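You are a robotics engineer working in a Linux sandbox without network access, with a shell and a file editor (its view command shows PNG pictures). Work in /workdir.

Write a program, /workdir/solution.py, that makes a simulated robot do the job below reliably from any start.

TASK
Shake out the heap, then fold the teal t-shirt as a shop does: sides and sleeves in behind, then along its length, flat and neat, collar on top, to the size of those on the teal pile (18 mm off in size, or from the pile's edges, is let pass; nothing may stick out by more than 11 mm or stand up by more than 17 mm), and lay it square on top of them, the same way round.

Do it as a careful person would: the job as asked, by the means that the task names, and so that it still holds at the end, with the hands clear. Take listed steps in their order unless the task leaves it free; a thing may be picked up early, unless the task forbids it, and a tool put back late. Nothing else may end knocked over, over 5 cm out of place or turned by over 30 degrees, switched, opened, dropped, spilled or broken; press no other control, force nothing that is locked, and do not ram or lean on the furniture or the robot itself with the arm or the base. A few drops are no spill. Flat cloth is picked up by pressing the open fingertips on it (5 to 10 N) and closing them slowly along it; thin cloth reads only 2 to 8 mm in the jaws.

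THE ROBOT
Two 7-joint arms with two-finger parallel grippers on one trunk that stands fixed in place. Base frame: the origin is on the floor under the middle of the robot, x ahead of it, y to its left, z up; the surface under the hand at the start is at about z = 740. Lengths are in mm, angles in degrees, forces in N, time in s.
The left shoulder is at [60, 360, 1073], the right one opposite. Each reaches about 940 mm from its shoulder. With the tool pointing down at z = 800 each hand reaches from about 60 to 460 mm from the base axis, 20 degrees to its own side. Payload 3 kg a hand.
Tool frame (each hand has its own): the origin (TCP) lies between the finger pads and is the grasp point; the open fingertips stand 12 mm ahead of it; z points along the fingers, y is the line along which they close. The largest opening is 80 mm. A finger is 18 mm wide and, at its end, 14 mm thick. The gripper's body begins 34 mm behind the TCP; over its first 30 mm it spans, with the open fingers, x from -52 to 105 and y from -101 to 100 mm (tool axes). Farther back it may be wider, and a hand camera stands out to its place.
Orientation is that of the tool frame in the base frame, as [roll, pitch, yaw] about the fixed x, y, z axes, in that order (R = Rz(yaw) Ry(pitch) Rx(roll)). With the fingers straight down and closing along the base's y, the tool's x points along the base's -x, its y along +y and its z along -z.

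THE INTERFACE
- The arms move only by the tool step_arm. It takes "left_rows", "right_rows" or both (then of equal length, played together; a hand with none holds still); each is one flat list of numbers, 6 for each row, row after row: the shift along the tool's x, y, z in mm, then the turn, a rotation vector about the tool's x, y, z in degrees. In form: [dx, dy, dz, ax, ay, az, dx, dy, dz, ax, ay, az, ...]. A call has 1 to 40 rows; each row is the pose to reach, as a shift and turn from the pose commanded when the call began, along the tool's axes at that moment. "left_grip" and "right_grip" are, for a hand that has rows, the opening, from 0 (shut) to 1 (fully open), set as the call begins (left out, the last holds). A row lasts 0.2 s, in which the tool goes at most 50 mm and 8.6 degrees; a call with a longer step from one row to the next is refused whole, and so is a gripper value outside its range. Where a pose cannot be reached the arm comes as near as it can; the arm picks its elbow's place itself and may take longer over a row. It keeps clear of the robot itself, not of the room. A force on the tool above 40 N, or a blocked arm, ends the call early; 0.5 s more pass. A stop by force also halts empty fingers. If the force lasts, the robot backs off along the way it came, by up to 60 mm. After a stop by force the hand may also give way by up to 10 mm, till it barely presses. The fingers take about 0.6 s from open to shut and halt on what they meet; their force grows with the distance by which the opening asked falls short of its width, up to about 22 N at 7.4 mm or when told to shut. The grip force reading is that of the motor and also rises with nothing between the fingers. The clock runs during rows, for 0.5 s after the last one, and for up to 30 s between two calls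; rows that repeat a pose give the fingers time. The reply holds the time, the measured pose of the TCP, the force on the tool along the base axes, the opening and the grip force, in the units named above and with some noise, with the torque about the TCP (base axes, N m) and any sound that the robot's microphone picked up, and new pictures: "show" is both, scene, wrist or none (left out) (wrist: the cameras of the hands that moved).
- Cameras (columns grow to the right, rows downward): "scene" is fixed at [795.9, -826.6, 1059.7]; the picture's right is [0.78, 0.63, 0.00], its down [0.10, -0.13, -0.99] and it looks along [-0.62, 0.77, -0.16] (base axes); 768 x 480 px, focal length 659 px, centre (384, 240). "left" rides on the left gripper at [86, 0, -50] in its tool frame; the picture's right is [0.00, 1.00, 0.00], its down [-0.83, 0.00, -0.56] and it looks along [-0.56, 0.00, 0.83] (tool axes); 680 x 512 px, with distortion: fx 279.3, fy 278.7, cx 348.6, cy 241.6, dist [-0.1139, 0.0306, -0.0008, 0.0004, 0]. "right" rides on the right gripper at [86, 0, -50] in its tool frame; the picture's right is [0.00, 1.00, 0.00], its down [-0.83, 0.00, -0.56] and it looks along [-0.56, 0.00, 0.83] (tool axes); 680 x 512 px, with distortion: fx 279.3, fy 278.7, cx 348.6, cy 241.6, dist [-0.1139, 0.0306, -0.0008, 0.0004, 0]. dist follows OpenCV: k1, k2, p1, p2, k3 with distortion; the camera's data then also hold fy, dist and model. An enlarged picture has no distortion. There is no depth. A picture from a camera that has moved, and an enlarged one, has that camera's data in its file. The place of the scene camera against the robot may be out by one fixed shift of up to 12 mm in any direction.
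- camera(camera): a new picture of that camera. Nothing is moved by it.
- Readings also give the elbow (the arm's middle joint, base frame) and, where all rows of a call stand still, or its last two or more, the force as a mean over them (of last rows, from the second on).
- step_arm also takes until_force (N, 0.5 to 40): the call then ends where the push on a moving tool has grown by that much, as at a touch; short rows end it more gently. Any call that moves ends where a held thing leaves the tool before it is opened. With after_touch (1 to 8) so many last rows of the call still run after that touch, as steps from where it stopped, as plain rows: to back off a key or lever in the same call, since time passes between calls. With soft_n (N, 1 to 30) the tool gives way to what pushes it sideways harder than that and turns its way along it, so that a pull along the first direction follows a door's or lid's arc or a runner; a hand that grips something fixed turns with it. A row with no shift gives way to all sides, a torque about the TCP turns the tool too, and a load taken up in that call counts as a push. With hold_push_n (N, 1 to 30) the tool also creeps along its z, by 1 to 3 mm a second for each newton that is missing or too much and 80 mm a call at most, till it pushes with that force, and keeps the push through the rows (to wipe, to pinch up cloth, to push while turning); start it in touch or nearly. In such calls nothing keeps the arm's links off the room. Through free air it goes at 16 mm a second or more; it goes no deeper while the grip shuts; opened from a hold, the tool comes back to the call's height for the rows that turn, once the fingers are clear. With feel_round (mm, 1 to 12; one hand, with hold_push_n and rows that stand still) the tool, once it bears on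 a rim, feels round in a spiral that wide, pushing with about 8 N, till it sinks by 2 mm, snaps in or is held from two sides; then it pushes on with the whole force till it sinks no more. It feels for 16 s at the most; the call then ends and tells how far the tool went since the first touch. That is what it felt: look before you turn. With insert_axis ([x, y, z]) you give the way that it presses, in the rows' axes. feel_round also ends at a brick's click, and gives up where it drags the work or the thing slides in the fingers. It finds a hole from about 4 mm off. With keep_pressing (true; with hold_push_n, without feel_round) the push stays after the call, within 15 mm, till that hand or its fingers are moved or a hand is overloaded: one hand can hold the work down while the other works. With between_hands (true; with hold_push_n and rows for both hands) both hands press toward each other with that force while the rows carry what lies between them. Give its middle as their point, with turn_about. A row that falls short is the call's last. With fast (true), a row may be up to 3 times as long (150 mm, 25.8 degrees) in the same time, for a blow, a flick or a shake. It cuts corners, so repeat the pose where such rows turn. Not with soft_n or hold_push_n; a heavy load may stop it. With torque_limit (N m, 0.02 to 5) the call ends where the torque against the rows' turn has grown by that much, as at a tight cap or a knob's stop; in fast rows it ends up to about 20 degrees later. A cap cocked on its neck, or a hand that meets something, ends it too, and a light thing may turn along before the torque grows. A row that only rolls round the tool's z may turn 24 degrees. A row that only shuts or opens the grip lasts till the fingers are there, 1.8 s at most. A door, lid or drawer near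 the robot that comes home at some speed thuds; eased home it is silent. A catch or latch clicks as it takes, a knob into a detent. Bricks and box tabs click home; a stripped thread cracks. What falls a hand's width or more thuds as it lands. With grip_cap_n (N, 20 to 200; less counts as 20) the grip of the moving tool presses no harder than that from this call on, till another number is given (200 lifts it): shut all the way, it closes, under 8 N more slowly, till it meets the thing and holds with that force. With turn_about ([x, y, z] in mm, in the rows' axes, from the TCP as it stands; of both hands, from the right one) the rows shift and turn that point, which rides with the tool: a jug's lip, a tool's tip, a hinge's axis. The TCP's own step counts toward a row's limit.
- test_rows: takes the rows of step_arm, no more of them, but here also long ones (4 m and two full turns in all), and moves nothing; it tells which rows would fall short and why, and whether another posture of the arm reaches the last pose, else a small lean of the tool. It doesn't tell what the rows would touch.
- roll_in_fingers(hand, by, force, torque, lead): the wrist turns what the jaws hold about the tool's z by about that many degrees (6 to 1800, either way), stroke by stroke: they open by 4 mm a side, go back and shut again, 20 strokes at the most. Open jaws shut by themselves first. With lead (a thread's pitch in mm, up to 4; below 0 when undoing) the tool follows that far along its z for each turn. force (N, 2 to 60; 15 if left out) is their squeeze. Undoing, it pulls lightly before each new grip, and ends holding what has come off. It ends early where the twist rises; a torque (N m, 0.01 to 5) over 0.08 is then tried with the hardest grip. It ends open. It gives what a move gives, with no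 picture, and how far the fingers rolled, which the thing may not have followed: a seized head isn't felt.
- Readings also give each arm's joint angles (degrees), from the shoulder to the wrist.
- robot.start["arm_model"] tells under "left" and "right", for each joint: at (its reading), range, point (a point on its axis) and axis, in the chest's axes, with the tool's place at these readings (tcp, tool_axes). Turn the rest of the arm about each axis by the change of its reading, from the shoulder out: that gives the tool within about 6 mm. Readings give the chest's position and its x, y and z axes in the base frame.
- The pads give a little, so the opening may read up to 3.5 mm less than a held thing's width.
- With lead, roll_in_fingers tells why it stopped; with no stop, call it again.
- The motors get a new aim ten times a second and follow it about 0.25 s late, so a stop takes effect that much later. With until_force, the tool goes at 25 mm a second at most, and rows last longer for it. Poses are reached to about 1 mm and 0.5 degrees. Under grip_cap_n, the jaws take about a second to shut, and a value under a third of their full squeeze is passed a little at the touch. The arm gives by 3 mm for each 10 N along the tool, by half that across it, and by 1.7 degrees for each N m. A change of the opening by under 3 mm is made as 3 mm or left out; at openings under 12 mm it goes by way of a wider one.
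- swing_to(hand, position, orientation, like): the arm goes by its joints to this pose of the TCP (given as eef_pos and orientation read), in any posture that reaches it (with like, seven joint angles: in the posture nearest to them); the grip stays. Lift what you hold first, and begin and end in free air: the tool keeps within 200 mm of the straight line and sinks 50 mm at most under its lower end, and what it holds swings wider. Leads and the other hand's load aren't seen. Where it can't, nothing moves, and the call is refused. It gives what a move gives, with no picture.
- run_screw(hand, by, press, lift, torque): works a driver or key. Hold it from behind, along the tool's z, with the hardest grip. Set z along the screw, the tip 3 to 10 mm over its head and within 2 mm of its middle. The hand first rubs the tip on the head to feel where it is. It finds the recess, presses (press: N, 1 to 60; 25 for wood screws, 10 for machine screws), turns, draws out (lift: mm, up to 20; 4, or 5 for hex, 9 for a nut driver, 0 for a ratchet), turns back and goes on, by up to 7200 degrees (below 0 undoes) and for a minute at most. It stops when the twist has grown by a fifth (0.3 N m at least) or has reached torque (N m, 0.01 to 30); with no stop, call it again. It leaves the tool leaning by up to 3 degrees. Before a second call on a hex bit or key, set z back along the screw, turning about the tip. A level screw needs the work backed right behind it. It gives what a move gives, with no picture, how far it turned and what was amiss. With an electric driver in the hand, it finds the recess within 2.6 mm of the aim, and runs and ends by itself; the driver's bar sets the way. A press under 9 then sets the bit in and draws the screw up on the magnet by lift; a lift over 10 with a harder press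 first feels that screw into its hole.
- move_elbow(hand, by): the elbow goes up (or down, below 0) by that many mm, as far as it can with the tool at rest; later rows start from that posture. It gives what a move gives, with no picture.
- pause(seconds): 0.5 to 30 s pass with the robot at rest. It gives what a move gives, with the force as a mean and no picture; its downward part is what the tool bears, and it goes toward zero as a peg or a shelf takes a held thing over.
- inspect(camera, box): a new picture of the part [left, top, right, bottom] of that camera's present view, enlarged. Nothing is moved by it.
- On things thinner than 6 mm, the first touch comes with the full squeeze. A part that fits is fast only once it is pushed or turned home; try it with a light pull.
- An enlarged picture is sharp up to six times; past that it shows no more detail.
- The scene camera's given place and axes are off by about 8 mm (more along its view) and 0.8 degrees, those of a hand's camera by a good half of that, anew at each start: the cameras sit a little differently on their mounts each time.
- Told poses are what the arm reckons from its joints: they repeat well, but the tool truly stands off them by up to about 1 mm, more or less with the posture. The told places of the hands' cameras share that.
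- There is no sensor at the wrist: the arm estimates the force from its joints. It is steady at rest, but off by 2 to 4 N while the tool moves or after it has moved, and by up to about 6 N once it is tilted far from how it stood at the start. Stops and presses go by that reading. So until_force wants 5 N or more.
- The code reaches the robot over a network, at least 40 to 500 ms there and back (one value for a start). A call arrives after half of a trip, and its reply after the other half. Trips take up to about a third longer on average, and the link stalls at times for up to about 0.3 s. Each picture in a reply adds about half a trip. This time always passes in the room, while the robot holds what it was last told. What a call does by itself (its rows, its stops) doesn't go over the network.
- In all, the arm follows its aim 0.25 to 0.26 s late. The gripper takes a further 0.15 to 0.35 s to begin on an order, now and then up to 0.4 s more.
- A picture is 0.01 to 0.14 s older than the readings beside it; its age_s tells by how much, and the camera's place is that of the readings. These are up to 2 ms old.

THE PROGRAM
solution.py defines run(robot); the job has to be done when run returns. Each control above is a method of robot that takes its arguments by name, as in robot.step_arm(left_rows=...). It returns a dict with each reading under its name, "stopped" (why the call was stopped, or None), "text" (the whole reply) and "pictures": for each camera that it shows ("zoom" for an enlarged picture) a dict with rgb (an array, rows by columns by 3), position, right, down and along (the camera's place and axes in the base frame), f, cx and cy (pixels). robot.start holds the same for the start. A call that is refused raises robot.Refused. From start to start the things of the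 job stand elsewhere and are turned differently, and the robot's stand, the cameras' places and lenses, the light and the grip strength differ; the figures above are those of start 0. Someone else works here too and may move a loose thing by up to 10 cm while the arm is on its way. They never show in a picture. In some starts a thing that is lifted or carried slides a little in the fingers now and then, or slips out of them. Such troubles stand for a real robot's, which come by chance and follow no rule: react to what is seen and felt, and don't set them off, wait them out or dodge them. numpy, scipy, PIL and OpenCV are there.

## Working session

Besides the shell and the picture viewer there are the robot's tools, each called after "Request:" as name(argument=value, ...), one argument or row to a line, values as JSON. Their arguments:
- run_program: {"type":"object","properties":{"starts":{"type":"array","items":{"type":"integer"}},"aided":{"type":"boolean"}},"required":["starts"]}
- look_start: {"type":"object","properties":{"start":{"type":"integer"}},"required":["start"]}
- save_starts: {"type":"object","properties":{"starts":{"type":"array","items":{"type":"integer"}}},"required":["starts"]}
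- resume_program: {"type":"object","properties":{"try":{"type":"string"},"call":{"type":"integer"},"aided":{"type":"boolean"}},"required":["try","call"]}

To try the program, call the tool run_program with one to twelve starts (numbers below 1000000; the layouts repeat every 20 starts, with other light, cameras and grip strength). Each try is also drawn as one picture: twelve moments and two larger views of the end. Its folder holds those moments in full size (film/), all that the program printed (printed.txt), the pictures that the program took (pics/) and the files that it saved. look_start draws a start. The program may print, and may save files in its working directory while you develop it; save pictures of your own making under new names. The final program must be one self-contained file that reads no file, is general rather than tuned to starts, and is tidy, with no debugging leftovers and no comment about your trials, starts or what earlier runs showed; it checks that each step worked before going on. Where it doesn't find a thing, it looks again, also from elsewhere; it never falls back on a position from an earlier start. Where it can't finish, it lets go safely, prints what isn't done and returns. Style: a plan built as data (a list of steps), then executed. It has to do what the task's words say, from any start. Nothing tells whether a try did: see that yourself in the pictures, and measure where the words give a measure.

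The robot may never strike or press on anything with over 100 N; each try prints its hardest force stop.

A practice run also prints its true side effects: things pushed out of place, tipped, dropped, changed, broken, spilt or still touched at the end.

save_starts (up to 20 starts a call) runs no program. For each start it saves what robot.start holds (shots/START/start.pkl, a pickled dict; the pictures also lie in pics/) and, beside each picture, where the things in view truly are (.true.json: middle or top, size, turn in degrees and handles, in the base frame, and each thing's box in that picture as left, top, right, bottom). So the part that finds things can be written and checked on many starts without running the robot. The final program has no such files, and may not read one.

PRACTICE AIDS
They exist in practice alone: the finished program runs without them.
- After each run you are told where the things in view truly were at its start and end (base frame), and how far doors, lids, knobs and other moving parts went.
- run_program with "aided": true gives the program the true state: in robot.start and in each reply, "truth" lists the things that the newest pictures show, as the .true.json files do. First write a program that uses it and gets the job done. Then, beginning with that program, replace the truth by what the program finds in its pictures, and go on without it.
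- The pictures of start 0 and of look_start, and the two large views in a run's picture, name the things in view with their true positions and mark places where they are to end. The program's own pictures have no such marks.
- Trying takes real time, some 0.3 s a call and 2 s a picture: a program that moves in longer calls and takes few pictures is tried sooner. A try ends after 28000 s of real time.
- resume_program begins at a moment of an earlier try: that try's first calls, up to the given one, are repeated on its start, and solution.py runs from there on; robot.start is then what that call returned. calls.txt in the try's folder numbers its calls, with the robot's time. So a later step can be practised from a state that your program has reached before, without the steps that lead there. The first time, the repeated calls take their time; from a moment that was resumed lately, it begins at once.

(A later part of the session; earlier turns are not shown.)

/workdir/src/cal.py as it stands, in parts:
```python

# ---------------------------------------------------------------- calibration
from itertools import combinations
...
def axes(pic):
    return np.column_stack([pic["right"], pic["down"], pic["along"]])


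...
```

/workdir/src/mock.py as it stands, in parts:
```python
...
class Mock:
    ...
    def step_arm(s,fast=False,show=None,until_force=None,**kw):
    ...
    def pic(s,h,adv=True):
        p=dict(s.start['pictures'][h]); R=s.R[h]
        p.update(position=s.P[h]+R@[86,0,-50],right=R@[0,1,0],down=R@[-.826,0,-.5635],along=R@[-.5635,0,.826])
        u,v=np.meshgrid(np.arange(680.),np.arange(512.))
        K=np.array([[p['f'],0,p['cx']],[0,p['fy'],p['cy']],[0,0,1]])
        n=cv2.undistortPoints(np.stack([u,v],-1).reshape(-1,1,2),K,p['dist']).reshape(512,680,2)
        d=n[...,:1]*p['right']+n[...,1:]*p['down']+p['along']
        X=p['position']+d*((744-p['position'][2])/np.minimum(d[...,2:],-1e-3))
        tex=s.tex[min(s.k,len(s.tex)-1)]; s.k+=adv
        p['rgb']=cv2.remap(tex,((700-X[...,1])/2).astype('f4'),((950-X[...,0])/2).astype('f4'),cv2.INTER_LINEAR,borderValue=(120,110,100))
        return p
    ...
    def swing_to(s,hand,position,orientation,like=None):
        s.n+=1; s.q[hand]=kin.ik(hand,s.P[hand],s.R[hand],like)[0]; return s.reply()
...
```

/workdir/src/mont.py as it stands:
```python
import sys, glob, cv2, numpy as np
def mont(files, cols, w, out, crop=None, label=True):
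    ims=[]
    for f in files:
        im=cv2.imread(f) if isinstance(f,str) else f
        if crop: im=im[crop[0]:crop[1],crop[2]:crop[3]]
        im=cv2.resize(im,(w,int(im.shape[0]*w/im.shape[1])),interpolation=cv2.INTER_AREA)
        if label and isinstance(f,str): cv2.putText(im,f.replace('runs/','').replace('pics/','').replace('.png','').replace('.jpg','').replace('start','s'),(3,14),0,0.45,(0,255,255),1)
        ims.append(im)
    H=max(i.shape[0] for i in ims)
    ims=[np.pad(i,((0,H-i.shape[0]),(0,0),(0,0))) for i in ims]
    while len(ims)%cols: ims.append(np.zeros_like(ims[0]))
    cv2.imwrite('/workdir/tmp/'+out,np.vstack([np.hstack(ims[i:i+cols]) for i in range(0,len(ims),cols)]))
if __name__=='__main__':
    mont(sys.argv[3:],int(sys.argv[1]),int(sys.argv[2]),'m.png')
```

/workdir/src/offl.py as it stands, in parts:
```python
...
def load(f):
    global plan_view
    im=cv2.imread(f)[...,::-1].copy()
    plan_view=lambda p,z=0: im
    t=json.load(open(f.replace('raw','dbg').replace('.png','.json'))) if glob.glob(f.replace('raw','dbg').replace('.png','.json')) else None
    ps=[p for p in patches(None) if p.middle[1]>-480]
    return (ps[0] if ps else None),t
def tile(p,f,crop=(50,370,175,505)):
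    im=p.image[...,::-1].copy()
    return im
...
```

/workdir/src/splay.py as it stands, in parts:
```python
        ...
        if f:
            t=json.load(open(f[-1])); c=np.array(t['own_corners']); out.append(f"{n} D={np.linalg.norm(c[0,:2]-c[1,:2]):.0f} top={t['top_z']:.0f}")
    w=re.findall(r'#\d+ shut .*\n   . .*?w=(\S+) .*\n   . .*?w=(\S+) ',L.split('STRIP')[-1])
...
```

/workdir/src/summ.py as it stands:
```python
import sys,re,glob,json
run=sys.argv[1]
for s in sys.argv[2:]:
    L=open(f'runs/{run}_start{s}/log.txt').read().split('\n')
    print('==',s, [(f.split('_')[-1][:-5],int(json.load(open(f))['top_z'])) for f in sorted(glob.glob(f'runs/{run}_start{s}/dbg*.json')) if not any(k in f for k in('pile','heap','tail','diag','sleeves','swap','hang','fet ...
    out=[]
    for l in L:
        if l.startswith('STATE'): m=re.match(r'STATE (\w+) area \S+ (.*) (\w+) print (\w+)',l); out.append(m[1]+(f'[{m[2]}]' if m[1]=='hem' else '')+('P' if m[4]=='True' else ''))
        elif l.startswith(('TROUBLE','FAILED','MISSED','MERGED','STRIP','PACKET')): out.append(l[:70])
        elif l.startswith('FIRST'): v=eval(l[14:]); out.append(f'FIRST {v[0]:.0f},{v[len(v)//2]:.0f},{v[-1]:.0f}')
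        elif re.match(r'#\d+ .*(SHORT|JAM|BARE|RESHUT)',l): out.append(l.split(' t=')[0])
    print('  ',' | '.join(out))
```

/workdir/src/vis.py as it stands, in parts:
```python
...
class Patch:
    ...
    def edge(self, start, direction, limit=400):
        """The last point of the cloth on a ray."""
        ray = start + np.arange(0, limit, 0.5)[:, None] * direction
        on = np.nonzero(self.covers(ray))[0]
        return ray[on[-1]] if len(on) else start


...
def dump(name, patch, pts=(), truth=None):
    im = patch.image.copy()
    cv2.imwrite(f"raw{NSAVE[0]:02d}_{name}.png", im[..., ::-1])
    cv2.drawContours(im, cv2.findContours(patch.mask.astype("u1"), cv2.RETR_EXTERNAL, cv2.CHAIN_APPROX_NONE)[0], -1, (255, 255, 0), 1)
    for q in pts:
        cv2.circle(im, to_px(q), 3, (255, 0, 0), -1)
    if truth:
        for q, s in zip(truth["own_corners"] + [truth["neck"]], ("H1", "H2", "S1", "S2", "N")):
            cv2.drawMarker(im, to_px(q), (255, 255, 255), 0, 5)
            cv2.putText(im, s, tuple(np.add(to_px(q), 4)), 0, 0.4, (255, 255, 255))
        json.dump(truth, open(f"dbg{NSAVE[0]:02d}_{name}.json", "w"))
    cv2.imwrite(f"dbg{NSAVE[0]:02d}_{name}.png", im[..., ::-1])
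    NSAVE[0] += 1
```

```bash
cd /workdir; grep -A1 -hE "^#[0-9]+ pat " runs/015_start{8,11,15}/log.txt | grep " r p" | cut -c1-110; python3 src/summ.py 015 8 9 10 11 12 13 14 15 16 17 18 19 | cut -c1-420; cat tmp/t_gap.py | head -40
```

```text
   r p=[372.9, -311.7, 804.4] err=6.6/0.2 F=[1.6, 0.6, 2.1] w=43.9 q=[9, 4, 0, 170, 1, 7, 4]
   r p=[364.6, -195.8, 803.1] err=7.9/0.2 F=[-1.9, -1.7, 2.9] w=43.9 q=[17, 7, 9, 165, -6, 9, 28]
   r p=[455.5, -305.4, 806.7] err=4.3/0.3 F=[-2.0, 0.6, 2.7] w=44.0 q=[8, 11, 0, 156, -1, 13, 4]
   r p=[447.2, -190.3, 804.8] err=6.3/0.2 F=[-0.7, -0.8, 3.3] w=43.9 q=[17, 14, 6, 151, -5, 15, 23]
   r p=[380.7, -310.3, 803.8] err=7.2/0.2 F=[0.3, -0.3, 1.8] w=43.9 q=[7, 4, 1, 168, -1, 7, 6]
   r p=[373.0, -194.6, 803.7] err=7.3/0.2 F=[0.3, -1.2, 3.0] w=43.9 q=[15, 7, 10, 163, -8, 10, 29]
   r p=[522.9, -300.6, 802.7] err=8.3/0.3 F=[-1.6, -1.0, 2.1] w=43.9 q=[6, 18, 1, 143, -2, 19, 5]
   r p=[514.6, -184.1, 802.1] err=8.9/0.2 F=[-0.7, 0.1, 2.7] w=43.9 q=[15, 21, 5, 139, -5, 20, 20]
   r p=[389.7, -313.0, 806.6] err=4.4/0.2 F=[0.8, 0.7, 2.5] w=44.0 q=[-5, 5, 11, 167, -6, 8, 8]
   r p=[381.3, -197.4, 808.9] err=2.1/0.2 F=[-0.4, 1.5, 0.4] w=44.0 q=[2, 7, 21, 162, -13, 11, 32]
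   r p=[531.4, -303.5, 806.8] err=4.2/0.1 F=[1.5, 0.6, 1.8] w=44.0 q=[-4, 19, 9, 142, -9, 20, 10]
   r p=[522.9, -187.7, 811.5] err=0.6/0.2 F=[-1.1, 0.1, 0.5] w=44.0 q=[6, 20, 13, 138, -12, 23, 25]
== 8 [('hem', 759), ('hem', 763), ('side', 777), ('strip', 783), ('packet', 777), ('laid', 822), ('pat0', 820), ('pat1', 814), ('done', 814)]
   #22 BARE | diagonal | hem[w344-348 m1.6 L482 r264,254]P | swap | sleeves | hem[w338-344 m3.4 L488 r230,259] | STRIP [533.  25.] -177.2 478 193 | PACKET [385.  17.] -178.0 249 201 | #122 JAM | #165 JAM
== 9 [('hem', 763), ('side', 780), ('strip', 783), ('packet', 784)]
   diagonal | sleeves | hang | sleeves | hem[w342-346 m2.2 L485 r229,258] | STRIP [529.  25.] 177.6 479 199 | PACKET [379.  35.] 176.1 255 201 | #129 JAM | #141 release SHORT | #142 release SHORT SHORT | #143 release SHORT SHORT SHORT | FAILED a hand did not get there
== 10 [('hem', 767), ('hem', 769), ('side', 769), ('strip', 782), ('packet', 778), ('laid', 819), ('pat0', 817), ('pat1', 817), ('done', 816)]
   diagonalP | sleevesP | hem[w344-348 m1.8 L481 r253,214]P | swap | sleeves | hem[w339-344 m3.8 L490 r255,235] | STRIP [532.  20.] 177.7 482 196 | PACKET [381.  29.] 177.8 254 207 | #133 JAM | #135 JAM
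== 11 [('hem', 761), ('side', 761), ('strip', 784), ('packet', 780), ('laid', 823), ('pat0', 820), ('pat1', 819), ('done', 819)]
   diagonal | hem[w344-348 m1.8 L487 r265,213] | STRIP [521.  13.] -178.6 483 197 | PACKET [366.  10.] -179.8 259 203
== 12 [('hem', 762), ('side', 762), ('strip', 782), ('packet', 778), ('laid', 816), ('pat0', 813), ('pat1', 813), ('done', 813)]
   diagonal | sleeves | hem[w336-344 m3.2 L486 r262,266] | STRIP [529.  22.] -179.1 481 201 | PACKET [384.  19.] -179.2 249 206 | #91 JAM
== 13 [('hem', 762), ('hem', 777), ('side', 775), ('strip', 786), ('packet', 778)]
   #22 BARE | diagonalP | #42 BARE | sleevesP | hem[w333-336 m2.0 L481 r259,216]P | swap | #83 BARE | MISSED tip | sleeves | hem[w334-340 m4.0 L487 r215,253] | STRIP [533.  21.] 176.6 478 193 | PACKET [397.  35.] 174.4 245 201 | #139 JAM | #141 JAM | #143 JAM | FAILED stopped in row 19 (left hand): the arm was blocked (arm near th | #157 up SHORT
== 14 [('hem', 774), ('hem', 778), ('side', 782), ('strip', 782), ('packet', 775)]
   #22 BARE | diagonalP | hem[w334-344 m1.9 L478 r207,211]P | swap | sleeves | hem[w336-340 m3.4 L485 r219,262] | STRIP [537.  28.] -179.4 476 192 | PACKET [393.  27.] 180.0 249 197 | #123 JAM | #125 JAM | FAILED stopped in row 7 (left hand): the arm was blocked (arm near the
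== 15 [('hem', 762), ('side', 785), ('strip', 794), ('packet', 785), ('laid', 818), ('pat0', 818), ('pat1', 815), ('done', 815)]
   diagonal | #42 BARE | sleeves | hem[w344-350 m3.1 L486 r213,258] | STRIP [533.   0.] -178.0 479 201 | PACKET [396.  -4.] -179.7 247 207 | #94 JAM | #96 JAM | #98 JAM | #100 JAM | #143 JAM | #145 JAM
== 16 [('hem', 767), ('side', 777), ('strip', 782), ('packet', 779), ('laid', 819), ('pat0', 818), ('pat1', 813), ('done', 813)]
   diagonal | sleeves | hem[w342-344 m3.0 L484 r213,259] | STRIP [530.   8.] 179.3 477 198 | PACKET [375.  11.] 178.7 256 205 | #93 JAM
== 17 [('hem', 773), ('hem', 768), ('side', 770), ('strip', 791), ('packet', 782)]
   diagonal | hangP | #67 BARE | #69 RESHUT | sleevesP | hem[w336-344 m3.2 L476 r189,245]P | #91 BARE | swap | #110 BARE | sleeves | hem[w342-346 m3.3 L485 r267,253] | #145 fold SHORT | STRIP [531.  15.] 178.4 480 191 | #152 hover SHORT | #153 hover SHORT SHORT | MISSED edge | PACKET [378.  16.] 179.2 260 196 | #179 lay SHORT | #183 look pile SHORT | #184 look pile SHORT SHORT | #185 look pile SHORT SHORT SHORT | FAI
== 18 [('hem', 765), ('side', 772), ('strip', 771), ('packet', 783)]
   diagonal | sleeves | hangP | hem[w330-340 m3.8 L485 r256,258] | MISSED edge | STRIP [534.  27.] -177.9 478 202 | PACKET [392.  24.] -178.7 247 206 | #121 JAM | #135 look pile SHORT | #136 look pile SHORT SHORT | #137 look pile SHORT SHORT SHORT | FAILED a hand did not get there | #141 up SHORT | #142 up SHORT SHORT | #143 up SHORT SHORT SHORT
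== 19 [('hem', 766), ('side', 769), ('strip', 783), ('packet', 778), ('laid', 816), ('pat0', 815), ('pat1', 815), ('done', 815)]
   diagonal | #41 BARE | sleeves | hem[w342-348 m2.9 L487 r263,218] | STRIP [526.  21.] -177.3 480 195 | PACKET [376.  15.] -177.8 252 198 | #94 JAM
import sys; sys.path.insert(0,'/workdir/src')
import numpy as np, kin
exec(open('/workdir/src/lib.py').read())
def near_pt(p,a,q,b):
    t=np.linalg.lstsq(np.column_stack([a,-b]),q-p,rcond=None)[0]; return p+t[0]*a
def balls(h,q,sg=1):
    P,T,pts,ax=kin.fk(h,q,True); b=[]
    sh=near_pt(pts[1],ax[1],pts[0],ax[0]); el=near_pt(pts[3],ax[3],pts[2],ax[2]); wr=near_pt(pts[5],ax[5],pts[4],ax[4])
    u3=ax[2]*np.sign(ax[2]@(el-sh)); u5=ax[4]*np.sign(ax[4]@(wr-el)); j7=P-T[:,2]*210; a6=ax[5]*sg
    for a,c,r in((sh+u3*96,sh+u3*260,60),(el-ax[3]*60,el+ax[3]*60,60),(wr-u5*330,wr-u5*210,58),(wr-u5*200+a6*70,wr+a6*80,42),(wr-a6*20,wr+a6*70,52),(wr,j7,50),(j7-T[:,2]*20,j7+T[:,2]*90,48)):
        b+=[(*(a+(c-a)*t),r) for t in np.linspace(0,1,8)]
    b+=[(*(P+T@[0,y,-65]),35) for y in(-70,-35,0,35,70)]+[(*(P+T@[90,0,-55]),22),(*P,15)]
    return np.array(b)
def gap(ql,qr,sg=1,who=False):
    a,b=balls('left',ql,sg),balls('right',qr,sg)
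    d=(np.linalg.norm(a[:,None,:3]-b[None,:,:3],axis=2)-a[:,None,3]-b[None,:,3]); i,j=np.unravel_index(d.argmin(),d.shape)
    return (round(d.min()),int(i//8),int(j//8)) if who else round(d.min())
if __name__=='__main__':
  for sg in (1,-1):
    print('blocked',[gap(*x,sg,True) for x in (([34,48,25,91,-26,46,70],[-10,65,41,76,-46,56,40]),([44,40,13,99,-13,43,63],[20,53,-2,81,3,46,17]),([-29,80,75,75,-76,78,38],[31,59,38,71,-36,62,77]),([78,39,-20,106,-4,29,66],[16,58,5,73,-6,49,23]),([78,34,-21,111,-5,29,65],[12,58,12,71,-12,52,26]))])
    print('ok',[gap(*x,sg,True) for x in (([37,57,23,85,-28,44,71],[14,57,6,78,-8,46,22]),([48,53,12,87,-14,41,65],[19,55,-2,82,3,43,15]),([64,51,-6,89,8,40,54],[19,60,0,73,0,47,19]),([43,54,19,88,-23,42,73],[11,57,7,79,-8,44,20]))])
```

```bash
cd /workdir; python3 src/mont.py 3 600 shots/{0,3,7,12,16,19}/pics/000_scene.png; python3 - <<'E'
import json,glob
for s in (0,3,7,12):
    t=json.load(open(f'/workdir/shots/{s}/pics/000_scene.true.json'))
    print([(x['name'],x.get('centre'),x.get('size')) for x in t['things']])
E
```

```text
[('teal t-shirt', [497.0, -275.0, 775.0], None), ('folded teal t-shirt', [474.0, -704.0, 771.0], [215.0, 244.0, 21.0]), ('folded teal t-shirt', [484.0, -707.0, 750.0], [215.0, 244.0, 21.0])]
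[('teal t-shirt', [480.0, -295.0, 775.0], None), ('folded teal t-shirt', [455.0, -730.0, 771.0], [215.0, 244.0, 21.0]), ('folded teal t-shirt', [465.0, -725.0, 750.0], [215.0, 244.0, 21.0])]
[('teal t-shirt', [480.0, -295.0, 775.0], None), ('folded teal t-shirt', [489.0, -641.0, 771.0], [215.0, 244.0, 21.0]), ('folded teal t-shirt', [498.0, -637.0, 750.0], [215.0, 244.0, 21.0])]
[('teal t-shirt', [480.0, -295.0, 775.0], None), ('folded teal t-shirt', [494.0, -637.0, 771.0], [215.0, 244.0, 21.0]), ('folded teal t-shirt', [504.0, -639.0, 750.0], [215.0, 244.0, 21.0])]
```

View /workdir/tmp/m.png

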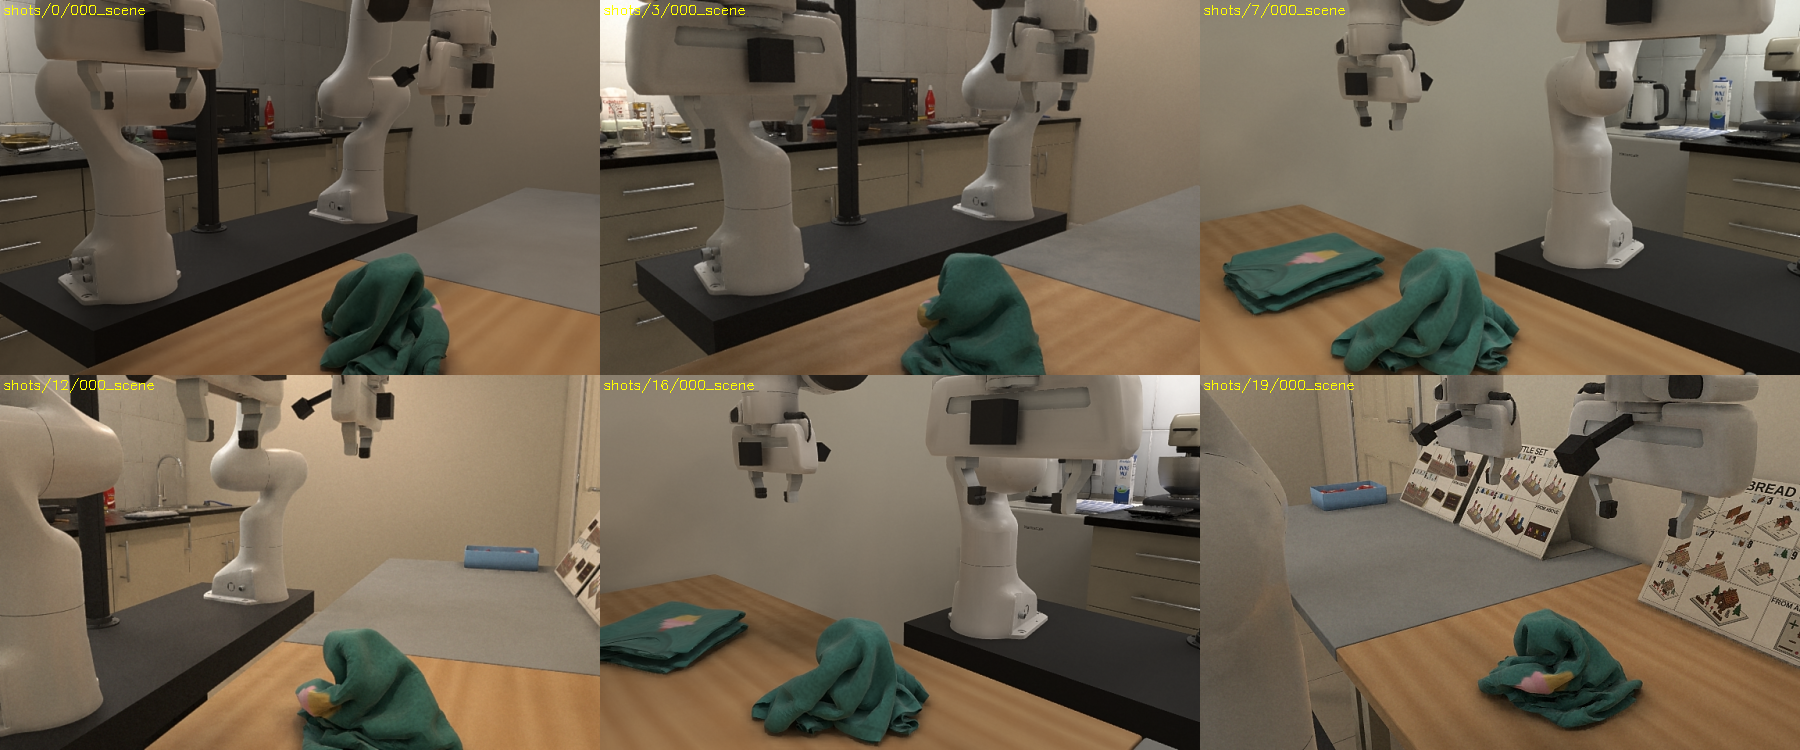

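```bash
mkdir -p /workdir/src/f && cd /workdir/src/f && cat > a_arms.py <<'E'
"""Shakes out the teal t-shirt, folds it as a shop does and lays it on the teal pile.

The shirt is opened in the air and laid face down. Both sides are folded in, then the hem is folded up to the collar.
The packet is lifted by its fold and turned over onto the pile. That takes two hands and only the right one reaches
the pile, so the pile is slid nearer for it and slid back afterwards.

Lengths are in mm, angles in degrees, places in the base frame. A pose is a pair (place, rotation matrix).
"""
from collections import namedtuple
from functools import lru_cache, partial
from itertools import combinations

import cv2
import numpy as np
from scipy import ndimage as ndi
from scipy.interpolate import CubicHermiteSpline
from scipy.optimize import least_squares
from scipy.spatial.transform import Rotation as Rot

HANDS = ("left", "right")
SIDE = {"left": 1, "right": -1}
SHOULDER = {h: np.array([60.0, 360.0 * SIDE[h]]) for h in HANDS}
TABLE = 740.0
# dev{
import json, sys, time
T0 = time.time()
V = {}


def log(*a):
    with open("log.txt", "a") as f:
        print(*a, file=f)


def caller():
    f = sys._getframe(1)
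    while f.f_code.co_name in ("play", "move", "travel", "report", "swing"):
        f = f.f_back
    return f"{f.f_code.co_name}:{f.f_lineno - f.f_code.co_firstlineno}"
# dev}


class Trouble(Exception):
    """A step did not come out as it should."""


class FellShort(Trouble):
    """A hand did not reach its pose."""


# ------------------------------------------------------------------------------------------------ geometry

def vec(*a):
    return np.array(a if len(a) > 1 else a[0], float)


def at(xy, z):
    return vec(xy[0], xy[1], z)


def unit(v):
    return vec(v) / np.linalg.norm(v)


def left_of(u):
    return vec(-u[1], u[0])


def toward(deg):
    return vec(np.cos(np.radians(deg)), np.sin(np.radians(deg)))


def heading(v):
    return float(np.degrees(np.arctan2(v[1], v[0])))


def wrap(deg, centre=0.0, period=360.0):
    return (deg - centre + period / 2) % period - period / 2 + centre


def rot(axis, deg):
    return Rot.from_rotvec(np.radians(deg) * unit(axis)).as_matrix()


def down(yaw=0.0, pitch=0.0, roll=0.0):
    """The tool's orientation with the fingers down; at a yaw of 0 they close along y."""
    return rot((0, 0, 1), yaw) @ rot((0, 1, 0), -pitch) @ rot((1, 0, 0), roll) @ np.diag([-1.0, 1.0, -1.0])


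def closing(direction, near):
    """Fingers down and closing along a direction, at the yaw nearest to the given one."""
    return down(wrap(heading(direction) - 90, near, 180))


def lean(R, direction, deg):
    """Lean the fingertips toward a level direction."""
    return rot(np.cross(at(direction, 0), (0, 0, 1)), deg) @ R


def yaw_of(h, p, R):
    """The yaw of a pose, counted within half a turn of the middle of the wrist's range."""
    axis = np.cross(R[:, 2], (0, 0, -1))
    if np.linalg.norm(axis) > 1e-6:
        R = rot(axis, np.degrees(np.arccos(np.clip(-R[2, 2], -1, 1)))) @ R
    return wrap(heading(-R[:, 0]), heading(vec(p)[:2] - SHOULDER[h]) - 45 * SIDE[h])


def other(h):
    return "left" if h == "right" else "right"


def by_hand(points):
    return dict(zip(HANDS, sorted(points, key=lambda q: -q[1])))


# ------------------------------------------------------------------------------------------------ arms

class Arms:
    """Moves the hands through poses that are given in the base frame."""

    def __init__(self, robot):
        self.robot = robot
        self.last = robot.start
        self.aim = {h: self.pose(h) for h in HANDS}
        self.truth = self.boxes = None  # dev
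        self.n = 0  # dev

    def pose(self, h):
        turn = Rot.from_euler("xyz", self.last[h + "_orientation"], degrees=True)
        return vec(self.last[h + "_eef_pos"]), turn.as_matrix()

    def width(self, h):
        return self.last[h + "_gripper_width"]

    def holds(self, h):
        return 0.5 < self.width(h) < 30

    def shifted(self, h, *shift):
        return self.aim[h][0] + shift, None

    def path(self, goals, step=45.0, turn=8.0, hold=0):
        """Cut straight ways through each hand's poses into rows. None stands for a place or turn that stays."""
        goals = {h: g if isinstance(g, list) else [g] for h, g in goals.items()}
        paths = {h: [self.aim[h]] for h in goals}
        for k in range(max(map(len, goals.values()))):
            legs, n = {}, 1
            for h, poses in goals.items():
                (p0, R0), (p, R) = paths[h][-1], poses[min(k, len(poses) - 1)]
                ends = [(p0, R0), (p0 if p is None else vec(p), R0 if R is None else R)]
                yaws = [yaw_of(h, *end) for end in ends]
                tilts = [Rot.from_matrix(end[1] @ down(y).T).as_rotvec() for end, y in zip(ends, yaws)]
                angle = np.hypot(yaws[1] - yaws[0], np.degrees(np.linalg.norm(tilts[1] - tilts[0])))
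                angle *= 1 + 0.25 * min(1.0, max(map(np.linalg.norm, tilts)))
                n = max(n, int(np.ceil(max(np.linalg.norm(ends[1][0] - p0) / step, angle / turn))))
                legs[h] = [np.r_[end[0], tilt, y] for end, tilt, y in zip(ends, tilts, yaws)]
            for h, (a, b) in legs.items():
                paths[h] += [(x[:3], Rot.from_rotvec(x[3:6]).as_matrix() @ down(x[6]))
                             for x in np.linspace(a, b, n + 1)[1:]]
        return {h: poses[1:] + poses[-1:] * hold for h, poses in paths.items()}

    def rows(self, h, poses):
        p0, R0 = self.aim[h]
        rows = [np.r_[R0.T @ (p - p0), Rot.from_matrix(R0.T @ R).as_rotvec(degrees=True)] for p, R in poses]
        return np.round(rows, 2).ravel().tolist()

    def settle(self, h, goal, undisturbed):
        """Reckon the pose that the arm now aims at, from the pose asked and the pose read."""
        p, R = self.pose(h)
        force = vec(self.last[h + "_force"])
        if np.linalg.norm(force) > 4:
            p -= 0.2 * force
        turn = Rot.from_matrix(goal[1].T @ R).as_rotvec()
        if np.linalg.norm(turn) < np.radians(2):
            R = goal[1] @ Rot.from_rotvec(0.25 * turn).as_matrix()
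            if undisturbed and np.linalg.norm(p - goal[0]) < 5:
                p = goal[0] + 0.6 * (p - goal[0])
        self.aim[h] = (p, R)

    def play(self, paths, opening=None, tries=3, **options):
        """Run rows, with the jaws at an opening in mm. A stop is trouble unless the rows are meant to touch."""
        pressing = "hold_push_n" in options
        n = len(next(iter(paths.values())))
        size = int(np.ceil(n / np.ceil(n / 40)))
        for i in range(0, n, size):
            part = {h: poses[i:i + size] for h, poses in paths.items()}
            args = {h + "_rows": self.rows(h, poses) for h, poses in part.items()}
            if opening is not None:
                args.update({h + "_grip": opening / 80 for h in part})
            self.last = self.robot.step_arm(**args, **options)
            stopped = self.last["stopped"]
            self.report(part, tries)  # dev
            for h, poses in part.items():
                self.settle(h, poses[-1], not stopped and not pressing)
            if stopped and (pressing or "until_force" in options):
                break
            if stopped:
                raise Trouble(stopped)
            off = np.max([[np.linalg.norm(p - self.pose(h)[0]) for p, _ in part[h]] for h in part], axis=0)
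            if off[-1] > 15 and not pressing:
                if not tries:
                    raise FellShort("a hand did not get there")
                k = min(i + int(off.argmin()) + 1, n - 1)
                return self.play(self.path({h: poses[k:] for h, poses in paths.items()}), opening, tries - 1, **options)
        return self.last

    def move(self, goals, step=45.0, turn=8.0, hold=0, **options):
        return self.play(self.path(goals, step, turn, hold), **options)

    def swing(self, h, p, R):
        """Go to a pose by the joints, ending with the elbow upright."""
        swivel = -SIDE[h] * heading(vec(p)[:2] - SHOULDER[h])
        upright = [swivel, 0, 0, 110, 0, 70, swivel + SIDE[h] * yaw_of(h, p, R)]
        try:
            self.last = self.robot.swing_to(hand=h, position=vec(p).tolist(), like=upright,
                                            orientation=Rot.from_matrix(R).as_euler("xyz", degrees=True).tolist())
        except self.robot.Refused:
            log("SWING refused", h)  # dev
            return
        self.report({h: [(vec(p), R)]}, 3, "SWING")  # dev
        self.aim[h] = self.pose(h)

    def travel(self, goals, twist=25, opening=80):
        """Bring empty hands to poses in free air, with the elbows no further aside than by this twist."""
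        try:
            self.move({h: [(at(self.aim[h][0], max(self.aim[h][0][2], min(900, p[2]))), None), (p, R)]
                       for h, (p, R) in goals.items()}, hold=1, opening=opening, tries=1)
        except FellShort:
            for h, goal in goals.items():
                self.swing(h, *goal)
        for h, goal in goals.items():
            for _ in range(2):
                if abs(self.last[h + "_joint angles"][2]) > twist:
                    self.swing(h, *goal)
    # dev{

    def note(self, r):
        self.n += 1
        for t in (r.get("truth") or []):
            if t.get("name") == "teal t-shirt":
                self.truth = t
        boxes = [(t["centre"], t["yaw"] + 90, t["tilt"]) for t in (r.get("truth") or []) if t.get("name", "").startswith("folded")]
        if boxes:
            self.boxes = boxes

    def report(self, part, tries, extra=""):
        r = self.last
        self.note(r)
        s = f"#{self.n} {caller()} {extra}{'SHORT' * (tries in (0, 2))} t={r['time']:.1f} wall={time.time() - T0:.0f} stop={r['stopped']}"
        for h in part:
            goal = part[h][-1]
            p, R = self.pose(h)
            s += (f"\n   {h[0]} p={r[h + '_eef_pos']} err={np.linalg.norm(p - goal[0]):.1f}/{np.degrees(Rot.from_matrix(R.T @ goal[1]).magnitude()):.1f} F={r[h + '_force']} w={r[h + '_gripper_width']} q={[round(x) for x in r[h + '_joint angles']]}")
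        log(s, *[l for l in r["text"].split("\n") if not l.startswith(("time", "left", "right", "chest", "stopped", "stops"))])
    # dev}
E
cat > b_vision.py <<'E'


# ------------------------------------------------------------------------------------------------ hand cameras

def axes_of(picture):
    return np.column_stack([picture["right"], picture["down"], picture["along"]])


def remount(picture, error):
    """The picture with its camera shifted and turned in the camera's own axes."""
    R = axes_of(picture)
    right, below, along = (R @ Rot.from_rotvec(error[3:], degrees=True).as_matrix()).T
    return dict(picture, position=picture["position"] + R @ error[:3], right=right, down=below, along=along)


def sight_lines(picture, pixels):
    K = np.array([[picture["f"], 0, picture["cx"]], [0, picture["fy"], picture["cy"]], [0, 0, 1]])
    flat = cv2.undistortPointsIter(np.float64(pixels).reshape(-1, 1, 2), K, vec(picture["dist"]), None, None,
                                   (cv2.TERM_CRITERIA_COUNT, 20, 0))
    rays = np.column_stack([flat.reshape(-1, 2), np.ones(len(flat))])
    return rays / np.linalg.norm(rays, axis=1, keepdims=True)


def mount_errors(shots):
    """How each hand camera sits on its mount, from sight lines that must meet. shots: pairs (hand, picture)."""
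    sift = cv2.SIFT_create(1200, contrastThreshold=0.02, enable_precise_upscale=True)
    marks = {}
    for i, (_, picture) in enumerate(shots):
        keys, looks = sift.detectAndCompute(cv2.cvtColor(picture["rgb"], cv2.COLOR_RGB2GRAY), None)
        if len(keys) >= 8:
            marks[i] = (sight_lines(picture, [k.pt for k in keys]), looks)
    pairs = []
    for i, j in combinations(marks, 2):
        matches = cv2.BFMatcher().knnMatch(marks[i][1], marks[j][1], k=2)
        good = [m for m, n in matches if m.distance < 0.75 * n.distance]
        if len(good) >= 8:
            pairs.append((i, j, marks[i][0][[m.queryIdx for m in good]], marks[j][0][[m.trainIdx for m in good]]))

    def cameras(x):
        errors = x.reshape(-1, 6)
        return [remount(picture, errors[HANDS.index(h)] + own) for (h, picture), own in zip(shots, errors[2:])]

    def misses(cams, i, j, a, b):
        a, b = a @ axes_of(cams[i]).T, b @ axes_of(cams[j]).T
        base, normal = cams[j]["position"] - cams[i]["position"], np.cross(a, b)
        sine = np.linalg.norm(normal, axis=1) + 1e-9
        da, db = (np.sum(np.cross(base, ray) * normal, 1) / sine ** 2 for ray in (b, a))
        usable = (sine > 0.1) & (np.minimum(da, db) > 200) & (np.maximum(da, db) < 1500)
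        return np.degrees(normal @ base / sine / np.hypot(da, db)), usable

    def cost(x, kept):
        cams = cameras(x)
        return np.concatenate([x / spread] + [misses(cams, *pair)[0] / 0.08 for pair in kept])

    spread = np.r_[np.tile([3, 3, 7, 0.3, 0.3, 0.3], 2), np.tile(np.repeat([0.6, 0.08], 3), len(shots))]
    x = np.zeros(len(spread))
    for gate in (2.0, 0.5, 0.3):
        cams, kept = cameras(x), []
        for i, j, a, b in pairs:
            miss, usable = misses(cams, i, j, a, b)
            good = np.flatnonzero(usable & (np.abs(miss) < gate))
            if len(good) >= 5:
                good = good[::1 + len(good) // 60]
                kept.append((i, j, a[good], b[good]))
        x = least_squares(cost, x, args=(kept,), loss="soft_l1", x_scale=spread, ftol=1e-4).x
    log("calibration", sum(len(k[2]) for k in kept), x[:12].round(2).tolist())  # dev
    return dict(zip(HANDS, x.reshape(-1, 6)))


# ------------------------------------------------------------------------------------------------ seeing cloth

MAP_CORNER, MAP_CELLS, CELL = vec(950, 700), (400, 900), 2.0


def to_xy(cells):
    return MAP_CORNER - CELL * np.asarray(cells, float)


def to_cells(xy):
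    return np.moveaxis((MAP_CORNER - xy) / CELL, -1, 0)


def plan_view(picture, z):
    """The table as it looks from straight above, true for things at height z."""
    xy = to_xy(np.moveaxis(np.indices(MAP_CELLS), 0, -1))
    local = (np.dstack([xy, np.full(MAP_CELLS, z)]) - picture["position"]) @ axes_of(picture)
    x, y = local[..., 0] / local[..., 2], local[..., 1] / local[..., 2]
    k1, k2, p1, p2, k3 = picture["dist"]
    r2 = x * x + y * y
    gain = 1 + k1 * r2 + k2 * r2 ** 2 + k3 * r2 ** 3
    u = picture["f"] * (x * gain + 2 * p1 * x * y + p2 * (r2 + 2 * x * x)) + picture["cx"]
    v = picture["fy"] * (y * gain + 2 * p2 * x * y + p1 * (r2 + 2 * y * y)) + picture["cy"]
    u = np.where((local[..., 2] > 0) & (r2 < 3.5), u, -1e4)
    return cv2.remap(picture["rgb"], u.astype("f4"), v.astype("f4"), cv2.INTER_LINEAR)


class Patch:
    """A piece of teal cloth as it shows from above. The print on a shirt's front has its pink part uppermost."""

    def __init__(self, mask, teal, pink):
        self.mask = mask
        self.points = to_xy(np.argwhere(mask))
        rim = max(cv2.findContours(mask.astype("u1"), cv2.RETR_EXTERNAL, cv2.CHAIN_APPROX_NONE)[0], key=len)
        self.rim = to_xy(rim[:, 0, ::-1])
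        self.middle = self.points.mean(0)
        self.area = len(self.points) * CELL ** 2
        self.pink = to_xy(np.argwhere(mask & pink))
        self.print = to_xy(np.argwhere(mask & ~teal))
        self.shows_print = len(self.pink) * CELL ** 2 > 250 and len(self.print) > 0

    def covers(self, xy):
        return ndi.map_coordinates(self.mask.astype("f4"), to_cells(xy), order=1) > 0.5

    def edge(self, start, direction, limit=400):
        """The last point of the cloth on a ray."""
        ray = start + np.arange(0, limit, 0.5)[:, None] * direction
        on = np.flatnonzero(self.covers(ray))
        return ray[on[-1]] if len(on) else start

    def extreme(self, direction):
        return self.rim[np.argmax(self.rim @ direction)]

    def farthest(self, origin):
        return self.rim[np.argmax(np.linalg.norm(self.rim - origin[:2], axis=1))]

    def outward(self, tip):
        distance = np.linalg.norm(self.points - tip, axis=1)
        return unit(tip - self.points[distance < distance.min() + 45].mean(0))


def patches(picture, z):
    """The pieces of teal cloth in a picture, the largest first."""
    image = plan_view(picture, z)
    Patch.image = image  # dev
    r, g, b = np.moveaxis(cv2.GaussianBlur(image.astype("f4"), (0, 0), 0.7), -1, 0)
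    teal = ndi.binary_opening((g - r > 0.11 * (g + r) + 2) & (g > 0.85 * b))
    if not teal.any():
        return []
    pink = (r - g > 0.06 * (r + g)) & (b > 0.86 * g) & (r > 1.5 * np.median(r[teal]) + 30)
    pink = ndi.binary_opening(pink, iterations=2)
    pink = ndi.binary_propagation(pink & ndi.binary_dilation(teal, iterations=4), mask=pink)
    pink &= ndi.binary_dilation(teal, iterations=18)
    whole = teal | (ndi.binary_dilation(pink, iterations=2) & ndi.binary_closing(teal | pink, iterations=3))
    labels, _ = ndi.label(ndi.binary_fill_holes(whole))
    sizes = np.bincount(labels.ravel(), teal.ravel())[1:] * CELL ** 2
    return [Patch(labels == 1 + k, teal, pink) for k in np.argsort(-sizes) if sizes[k] > 8000]


Box = namedtuple("Box", "middle up length width")


def box_of(patch, up):
    """The rectangle round a folded shirt that lies about along this direction."""
    up = unit(up)
    for _ in range(3):
        s, t = patch.points @ up, patch.points @ left_of(up)
        stations = np.linspace(s.min() + 25, s.max() - 45, 12)
        slices = [t[np.abs(s - k) < 4] for k in stations]
        slope = np.polyfit(stations, [(across.min() + across.max()) / 2 for across in slices], 1)[0]
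        up = unit(up + slope * left_of(up))
    s, t = np.percentile(patch.points @ up, [0.5, 99.8]), np.percentile(patch.points @ left_of(up), [0.7, 99.3])
    return Box(s.mean() * up + t.mean() * left_of(up), up, np.ptp(s) + 3, np.ptp(t) + 3)


def as_pile(patch):
    """The rectangle round a folded shirt with its front up, pointing to the collar; None for any other cloth."""
    if patch.shows_print and patch.area > 35000:
        box = box_of(patch, patch.pink.mean(0) - patch.print.mean(0))
        log("   as_pile", box.middle.round(1), round(heading(box.up), 1), round(box.length), round(box.width), round(patch.area / box.length / box.width, 2))  # dev
        if 210 < box.length < 275 and 185 < box.width < 250 and patch.area > 0.86 * box.length * box.width:
            return box
    return None
# dev{


NSAVE = [0]


def dump(name, patch, pts=(), truth=None):
    px = lambda q: tuple(int(round(x)) for x in to_cells(vec(q)[:2])[::-1])
    im = patch.image.copy()
    cv2.imwrite(f"raw{NSAVE[0]:02d}_{name}.png", im[..., ::-1])
    cv2.drawContours(im, cv2.findContours(patch.mask.astype("u1"), cv2.RETR_EXTERNAL, cv2.CHAIN_APPROX_NONE)[0], -1, (255, 255, 0), 1)
    for q in pts:
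        cv2.circle(im, px(q), 3, (255, 0, 0), -1)
    if truth:
        for q, s in zip(truth["own_corners"] + [truth["neck"]], ("H1", "H2", "S1", "S2", "N")):
            cv2.drawMarker(im, px(q), (255, 255, 255), 0, 5)
            cv2.putText(im, s, tuple(int(x) + 4 for x in px(q)), 0, 0.4, (255, 255, 255))
        json.dump(truth, open(f"dbg{NSAVE[0]:02d}_{name}.json", "w"))
    cv2.imwrite(f"dbg{NSAVE[0]:02d}_{name}.png", im[..., ::-1])
    NSAVE[0] += 1
# dev}
E
cat > c_shape.py <<'E'


# ------------------------------------------------------------------------------------------------ the shirt's shape

# Half of the flat shirt's outline, and its neckline: (along it from the hem, across it from the middle line).
HALF = vec((0, 172), (293, 172), (270, 235), (383, 262), (444, 140), (470, 80), (488, 55), (479, 40), (474, 20),
           (473, 0))
OUTLINE = np.vstack([HALF, HALF[-2::-1] * (1, -1)])
MARKS = {name: [HALF[k], HALF[k] * (1, -1)] for name, k in (("hem", 0), ("cuff", 2), ("sleeve", 3), ("shoulder", 4))}
CHEST = vec(270, 0)
NECKLINE = vec((-15, 0), (-14, 20), (-9, 40), (0, 55), (-7, 64), (-18, 80), (-31, 110), (-44, 140))


def signed_distance(mask):
    return CELL * np.where(mask, 0.5 - ndi.distance_transform_edt(mask), ndi.distance_transform_edt(~mask) - 0.5)


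@lru_cache
def outline_field():
    corners = np.int32(np.round((OUTLINE + (450, 700))[:, ::-1] / CELL * 16))
    return signed_distance(cv2.fillPoly(np.zeros((700, 700), "u1"), [corners], 1, shift=4) > 0)


def off_shirt(own):
    """How far points in the flat shirt's own axes lie outside its outline."""
    return ndi.map_coordinates(outline_field(), np.moveaxis((own + (450, 700)) / CELL, -1, 0), order=1, mode="nearest")


def frame(deg):
    return vec(toward(deg), left_of(toward(deg)))


class Lay:
    """The flat shirt, creased once along a line (which may miss it) and laid on the table."""

    def __init__(self, angle, offset, turn=0, x=0, y=0):
        """The line's heading and offset on the shirt, then its heading and place on the table."""
        self.own, self.axes, self.origin = frame(angle), frame(turn), vec(x, y)
        self.own_origin = CHEST - offset * self.own[1]

    def layers(self, xy):
        """How far points of the table lie outside the part that lies flat, and outside the part turned over."""
        local = (xy - self.origin) @ self.axes.T
        return [np.maximum(off_shirt(self.own_origin + (local * (1, s)) @ self.own), -local[..., 1]) for s in (1, -1)]

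    def off(self, xy):
        return np.minimum(*self.layers(xy))

    def side(self, own):
        """How far points of the shirt lie from the line, below 0 on the part that is turned over."""
        return (own - self.own_origin) @ self.own[1]

    def place(self, own):
        """Where points of the shirt lie on the table."""
        along = (own - self.own_origin) @ self.own[0]
        return self.origin + np.stack([along, np.abs(self.side(own))], -1) @ self.axes


@lru_cache
def lay_shapes():
    """A grid of points, crease lines with the middle of the shape that each makes, and those shapes on the grid."""
    grid = np.stack(np.meshgrid(*[np.arange(-360, 361, 12.0)] * 2), -1).reshape(-1, 2)
    lines, shapes = [], []
    for angle in range(0, 360, 6):
        for offset in range(0, 301, 15):
            lay = Lay(angle, offset)
            middle = (grid + (0, 300))[lay.off(grid + (0, 300)) < 0].mean(0)
            lines.append((angle, offset, middle))
            shapes.append(lay.off(grid + middle) < 0)
    return grid, lines, np.array(shapes, "f4")


def fit_lay(patch):
    """The lay, creased about across the table, that explains an outline best, and its misfit."""
    grid, lines, shapes = lay_shapes()
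    turns = np.arange(70, 111, 4)
    seen = np.array([patch.covers(patch.middle + grid @ frame(turn)) for turn in turns], "f4")
    common = shapes @ seen.T
    share = common / (shapes.sum(1)[:, None] + seen.sum(1) - common)
    field, rim = signed_distance(patch.mask), patch.rim[::4]
    dense = np.vstack([np.linspace(a, b, int(np.linalg.norm(a - b) / 12) + 1, endpoint=False)
                       for a, b in zip(OUTLINE, np.roll(OUTLINE, -1, 0))])
    weight = np.where(np.abs(dense[:, 1]) > 180, 0.25, 1.0)

    def misses(x):
        lay = Lay(*x)
        outside = ndi.map_coordinates(field, to_cells(lay.place(dense)), order=1, mode="nearest")
        off = lay.off(rim)
        return np.r_[np.where(off > 0, off, 0.6 * off), weight * np.maximum(outside, 0)]

    guesses = []
    for i in np.argsort(-share.max(1))[:300]:
        (angle, offset, middle), turn = lines[i], turns[share[i].argmax()]
        if all(max(abs(wrap(angle - g[0])), abs(offset - g[1]) / 2.5, abs(turn - g[2])) > 20 for g in guesses):
            guesses.append((angle, offset, turn, *(patch.middle - middle @ frame(turn))))
    fits = [least_squares(misses, x, loss="soft_l1", f_scale=5, x_scale=(1, 4, 1, 4, 4), max_nfev=25)
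            for x in guesses[:10]]
    best = min(fits, key=lambda fit: fit.cost)
    return Lay(*best.x), best.cost / len(rim)


def corner_of(patch, lay, mark):
    """The corner of the outline at a mark of the shirt; None where it is hidden or lies on other cloth."""
    expected = lay.place(mark)
    near = patch.rim[np.linalg.norm(patch.rim - expected, axis=1) < 75]
    if not len(near):
        return None
    corner = near[np.argmax(near @ unit(expected - patch.middle))]
    inner = mark + 12 * unit(CHEST - mark)
    doubled = lay.layers(lay.place(inner)[None])[int(lay.side(inner) >= 0)][0] < 0 and abs(lay.side(mark)) > 60
    return None if doubled or np.linalg.norm(corner - expected) > 65 else corner


def next_hold(shirt):
    """What to take hold of to open the shirt further: "hem", "sleeves" or just a "tip", and where."""
    lay, misfit = fit_lay(shirt)
    log("   misfit", round(misfit))  # dev

    def free(points, apart):
        return all(q is not None for q in points) and np.linalg.norm(points[0] - points[1]) > apart

    if misfit < 50:
        hems, tips = ([corner_of(shirt, lay, mark) for mark in MARKS[name]] for name in ("hem", "sleeve"))
        if free(hems, 270) and max(min(map(lay.side, MARKS[name])) for name in ("hem", "cuff")) > 150:
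            return "hem", hems
        for k, mark in enumerate(MARKS["shoulder"]):
            if tips[k] is None and abs(lay.side(mark)) < 90:
                tips[k] = shirt.extreme(unit(lay.place(mark) - shirt.middle) + (0.5, 0))
        if free(tips, 250):
            return "sleeves", tips
        if free(hems, 270):
            return "hem", hems
    return "tip", [shirt.extreme(vec(-1, 0))]


def find_neck(patch, hem, up):
    """How badly the far end from the hem fits a neckline, and the middle between the collar's points."""
    t = np.arange(-115, 116, 5.0)
    shape = np.interp(np.abs(t), NECKLINE[:, 1], NECKLINE[:, 0])
    basis = np.column_stack([np.ones_like(t), t, (t / 115) ** 2])
    across = np.arange(-220, 221, 5.0)
    top = [(patch.edge(hem + k * left_of(up), up, 600) - hem) @ up for k in across]
    fits = []
    for shift in np.arange(-70, 71, 2.0):
        rest = np.interp(t + shift, across, top) - shape
        length, slope, bow = np.linalg.lstsq(basis, rest, rcond=None)[0]
        fits.append((np.std(rest - basis @ (length, slope, bow)) + 3 * abs(slope) + 0.1 * abs(bow), shift, length))
    misfit, shift, length = min(fits)
    return misfit, hem + length * up + shift * left_of(up)


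class Body:
    """The shirt's measures, taken as if it lay open with its collar toward the robot."""

    def __init__(self, patch):
        up, stations = vec(-1, 0), np.arange(50, 211, 10.0)
        for _ in range(2):
            across = left_of(up)
            end = np.median([patch.edge(patch.middle + t * across, -up) @ up for t in range(-120, 121, 20)])
            spine = [(end + s) * up + (patch.middle @ across) * across for s in stations]
            sides = vec([[patch.edge(q, way * across) @ across for way in (1, -1)] for q in spine])
            slope, offset = np.polyfit(stations, sides.mean(1), 1)
            self.hem, up = end * up + offset * across, unit(up + slope * across)
        widths = sides[:, 0] - sides[:, 1]
        misfit, neck = find_neck(patch, self.hem, up)
        self.length = np.linalg.norm(neck - self.hem)
        self.up = unit(neck - self.hem)
        self.out = {h: -SIDE[h] * left_of(self.up) for h in HANDS}
        self.corners = {h: patch.extreme(self.out[h] - self.up) for h in HANDS}
        self.cuffs = {h: patch.extreme(self.out[h] + 0.2 * self.up) for h in HANDS}
        self.sleeves_out = all((self.cuffs[h] - neck) @ self.out[h] > 198 for h in HANDS)
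        self.square = 285 < widths.min() and widths.max() < 375 and self.up[0] < -0.9
        self.open = self.square and misfit < 6.5 and 425 < self.length < 515
        self.info = f"w{widths.min():.0f}-{widths.max():.0f} m{misfit:.1f} L{self.length:.0f} r" + ",".join(f"{(self.cuffs[h] - neck) @ self.out[h]:.0f}" for h in HANDS)  # dev
E
```

```text
(no output)
```

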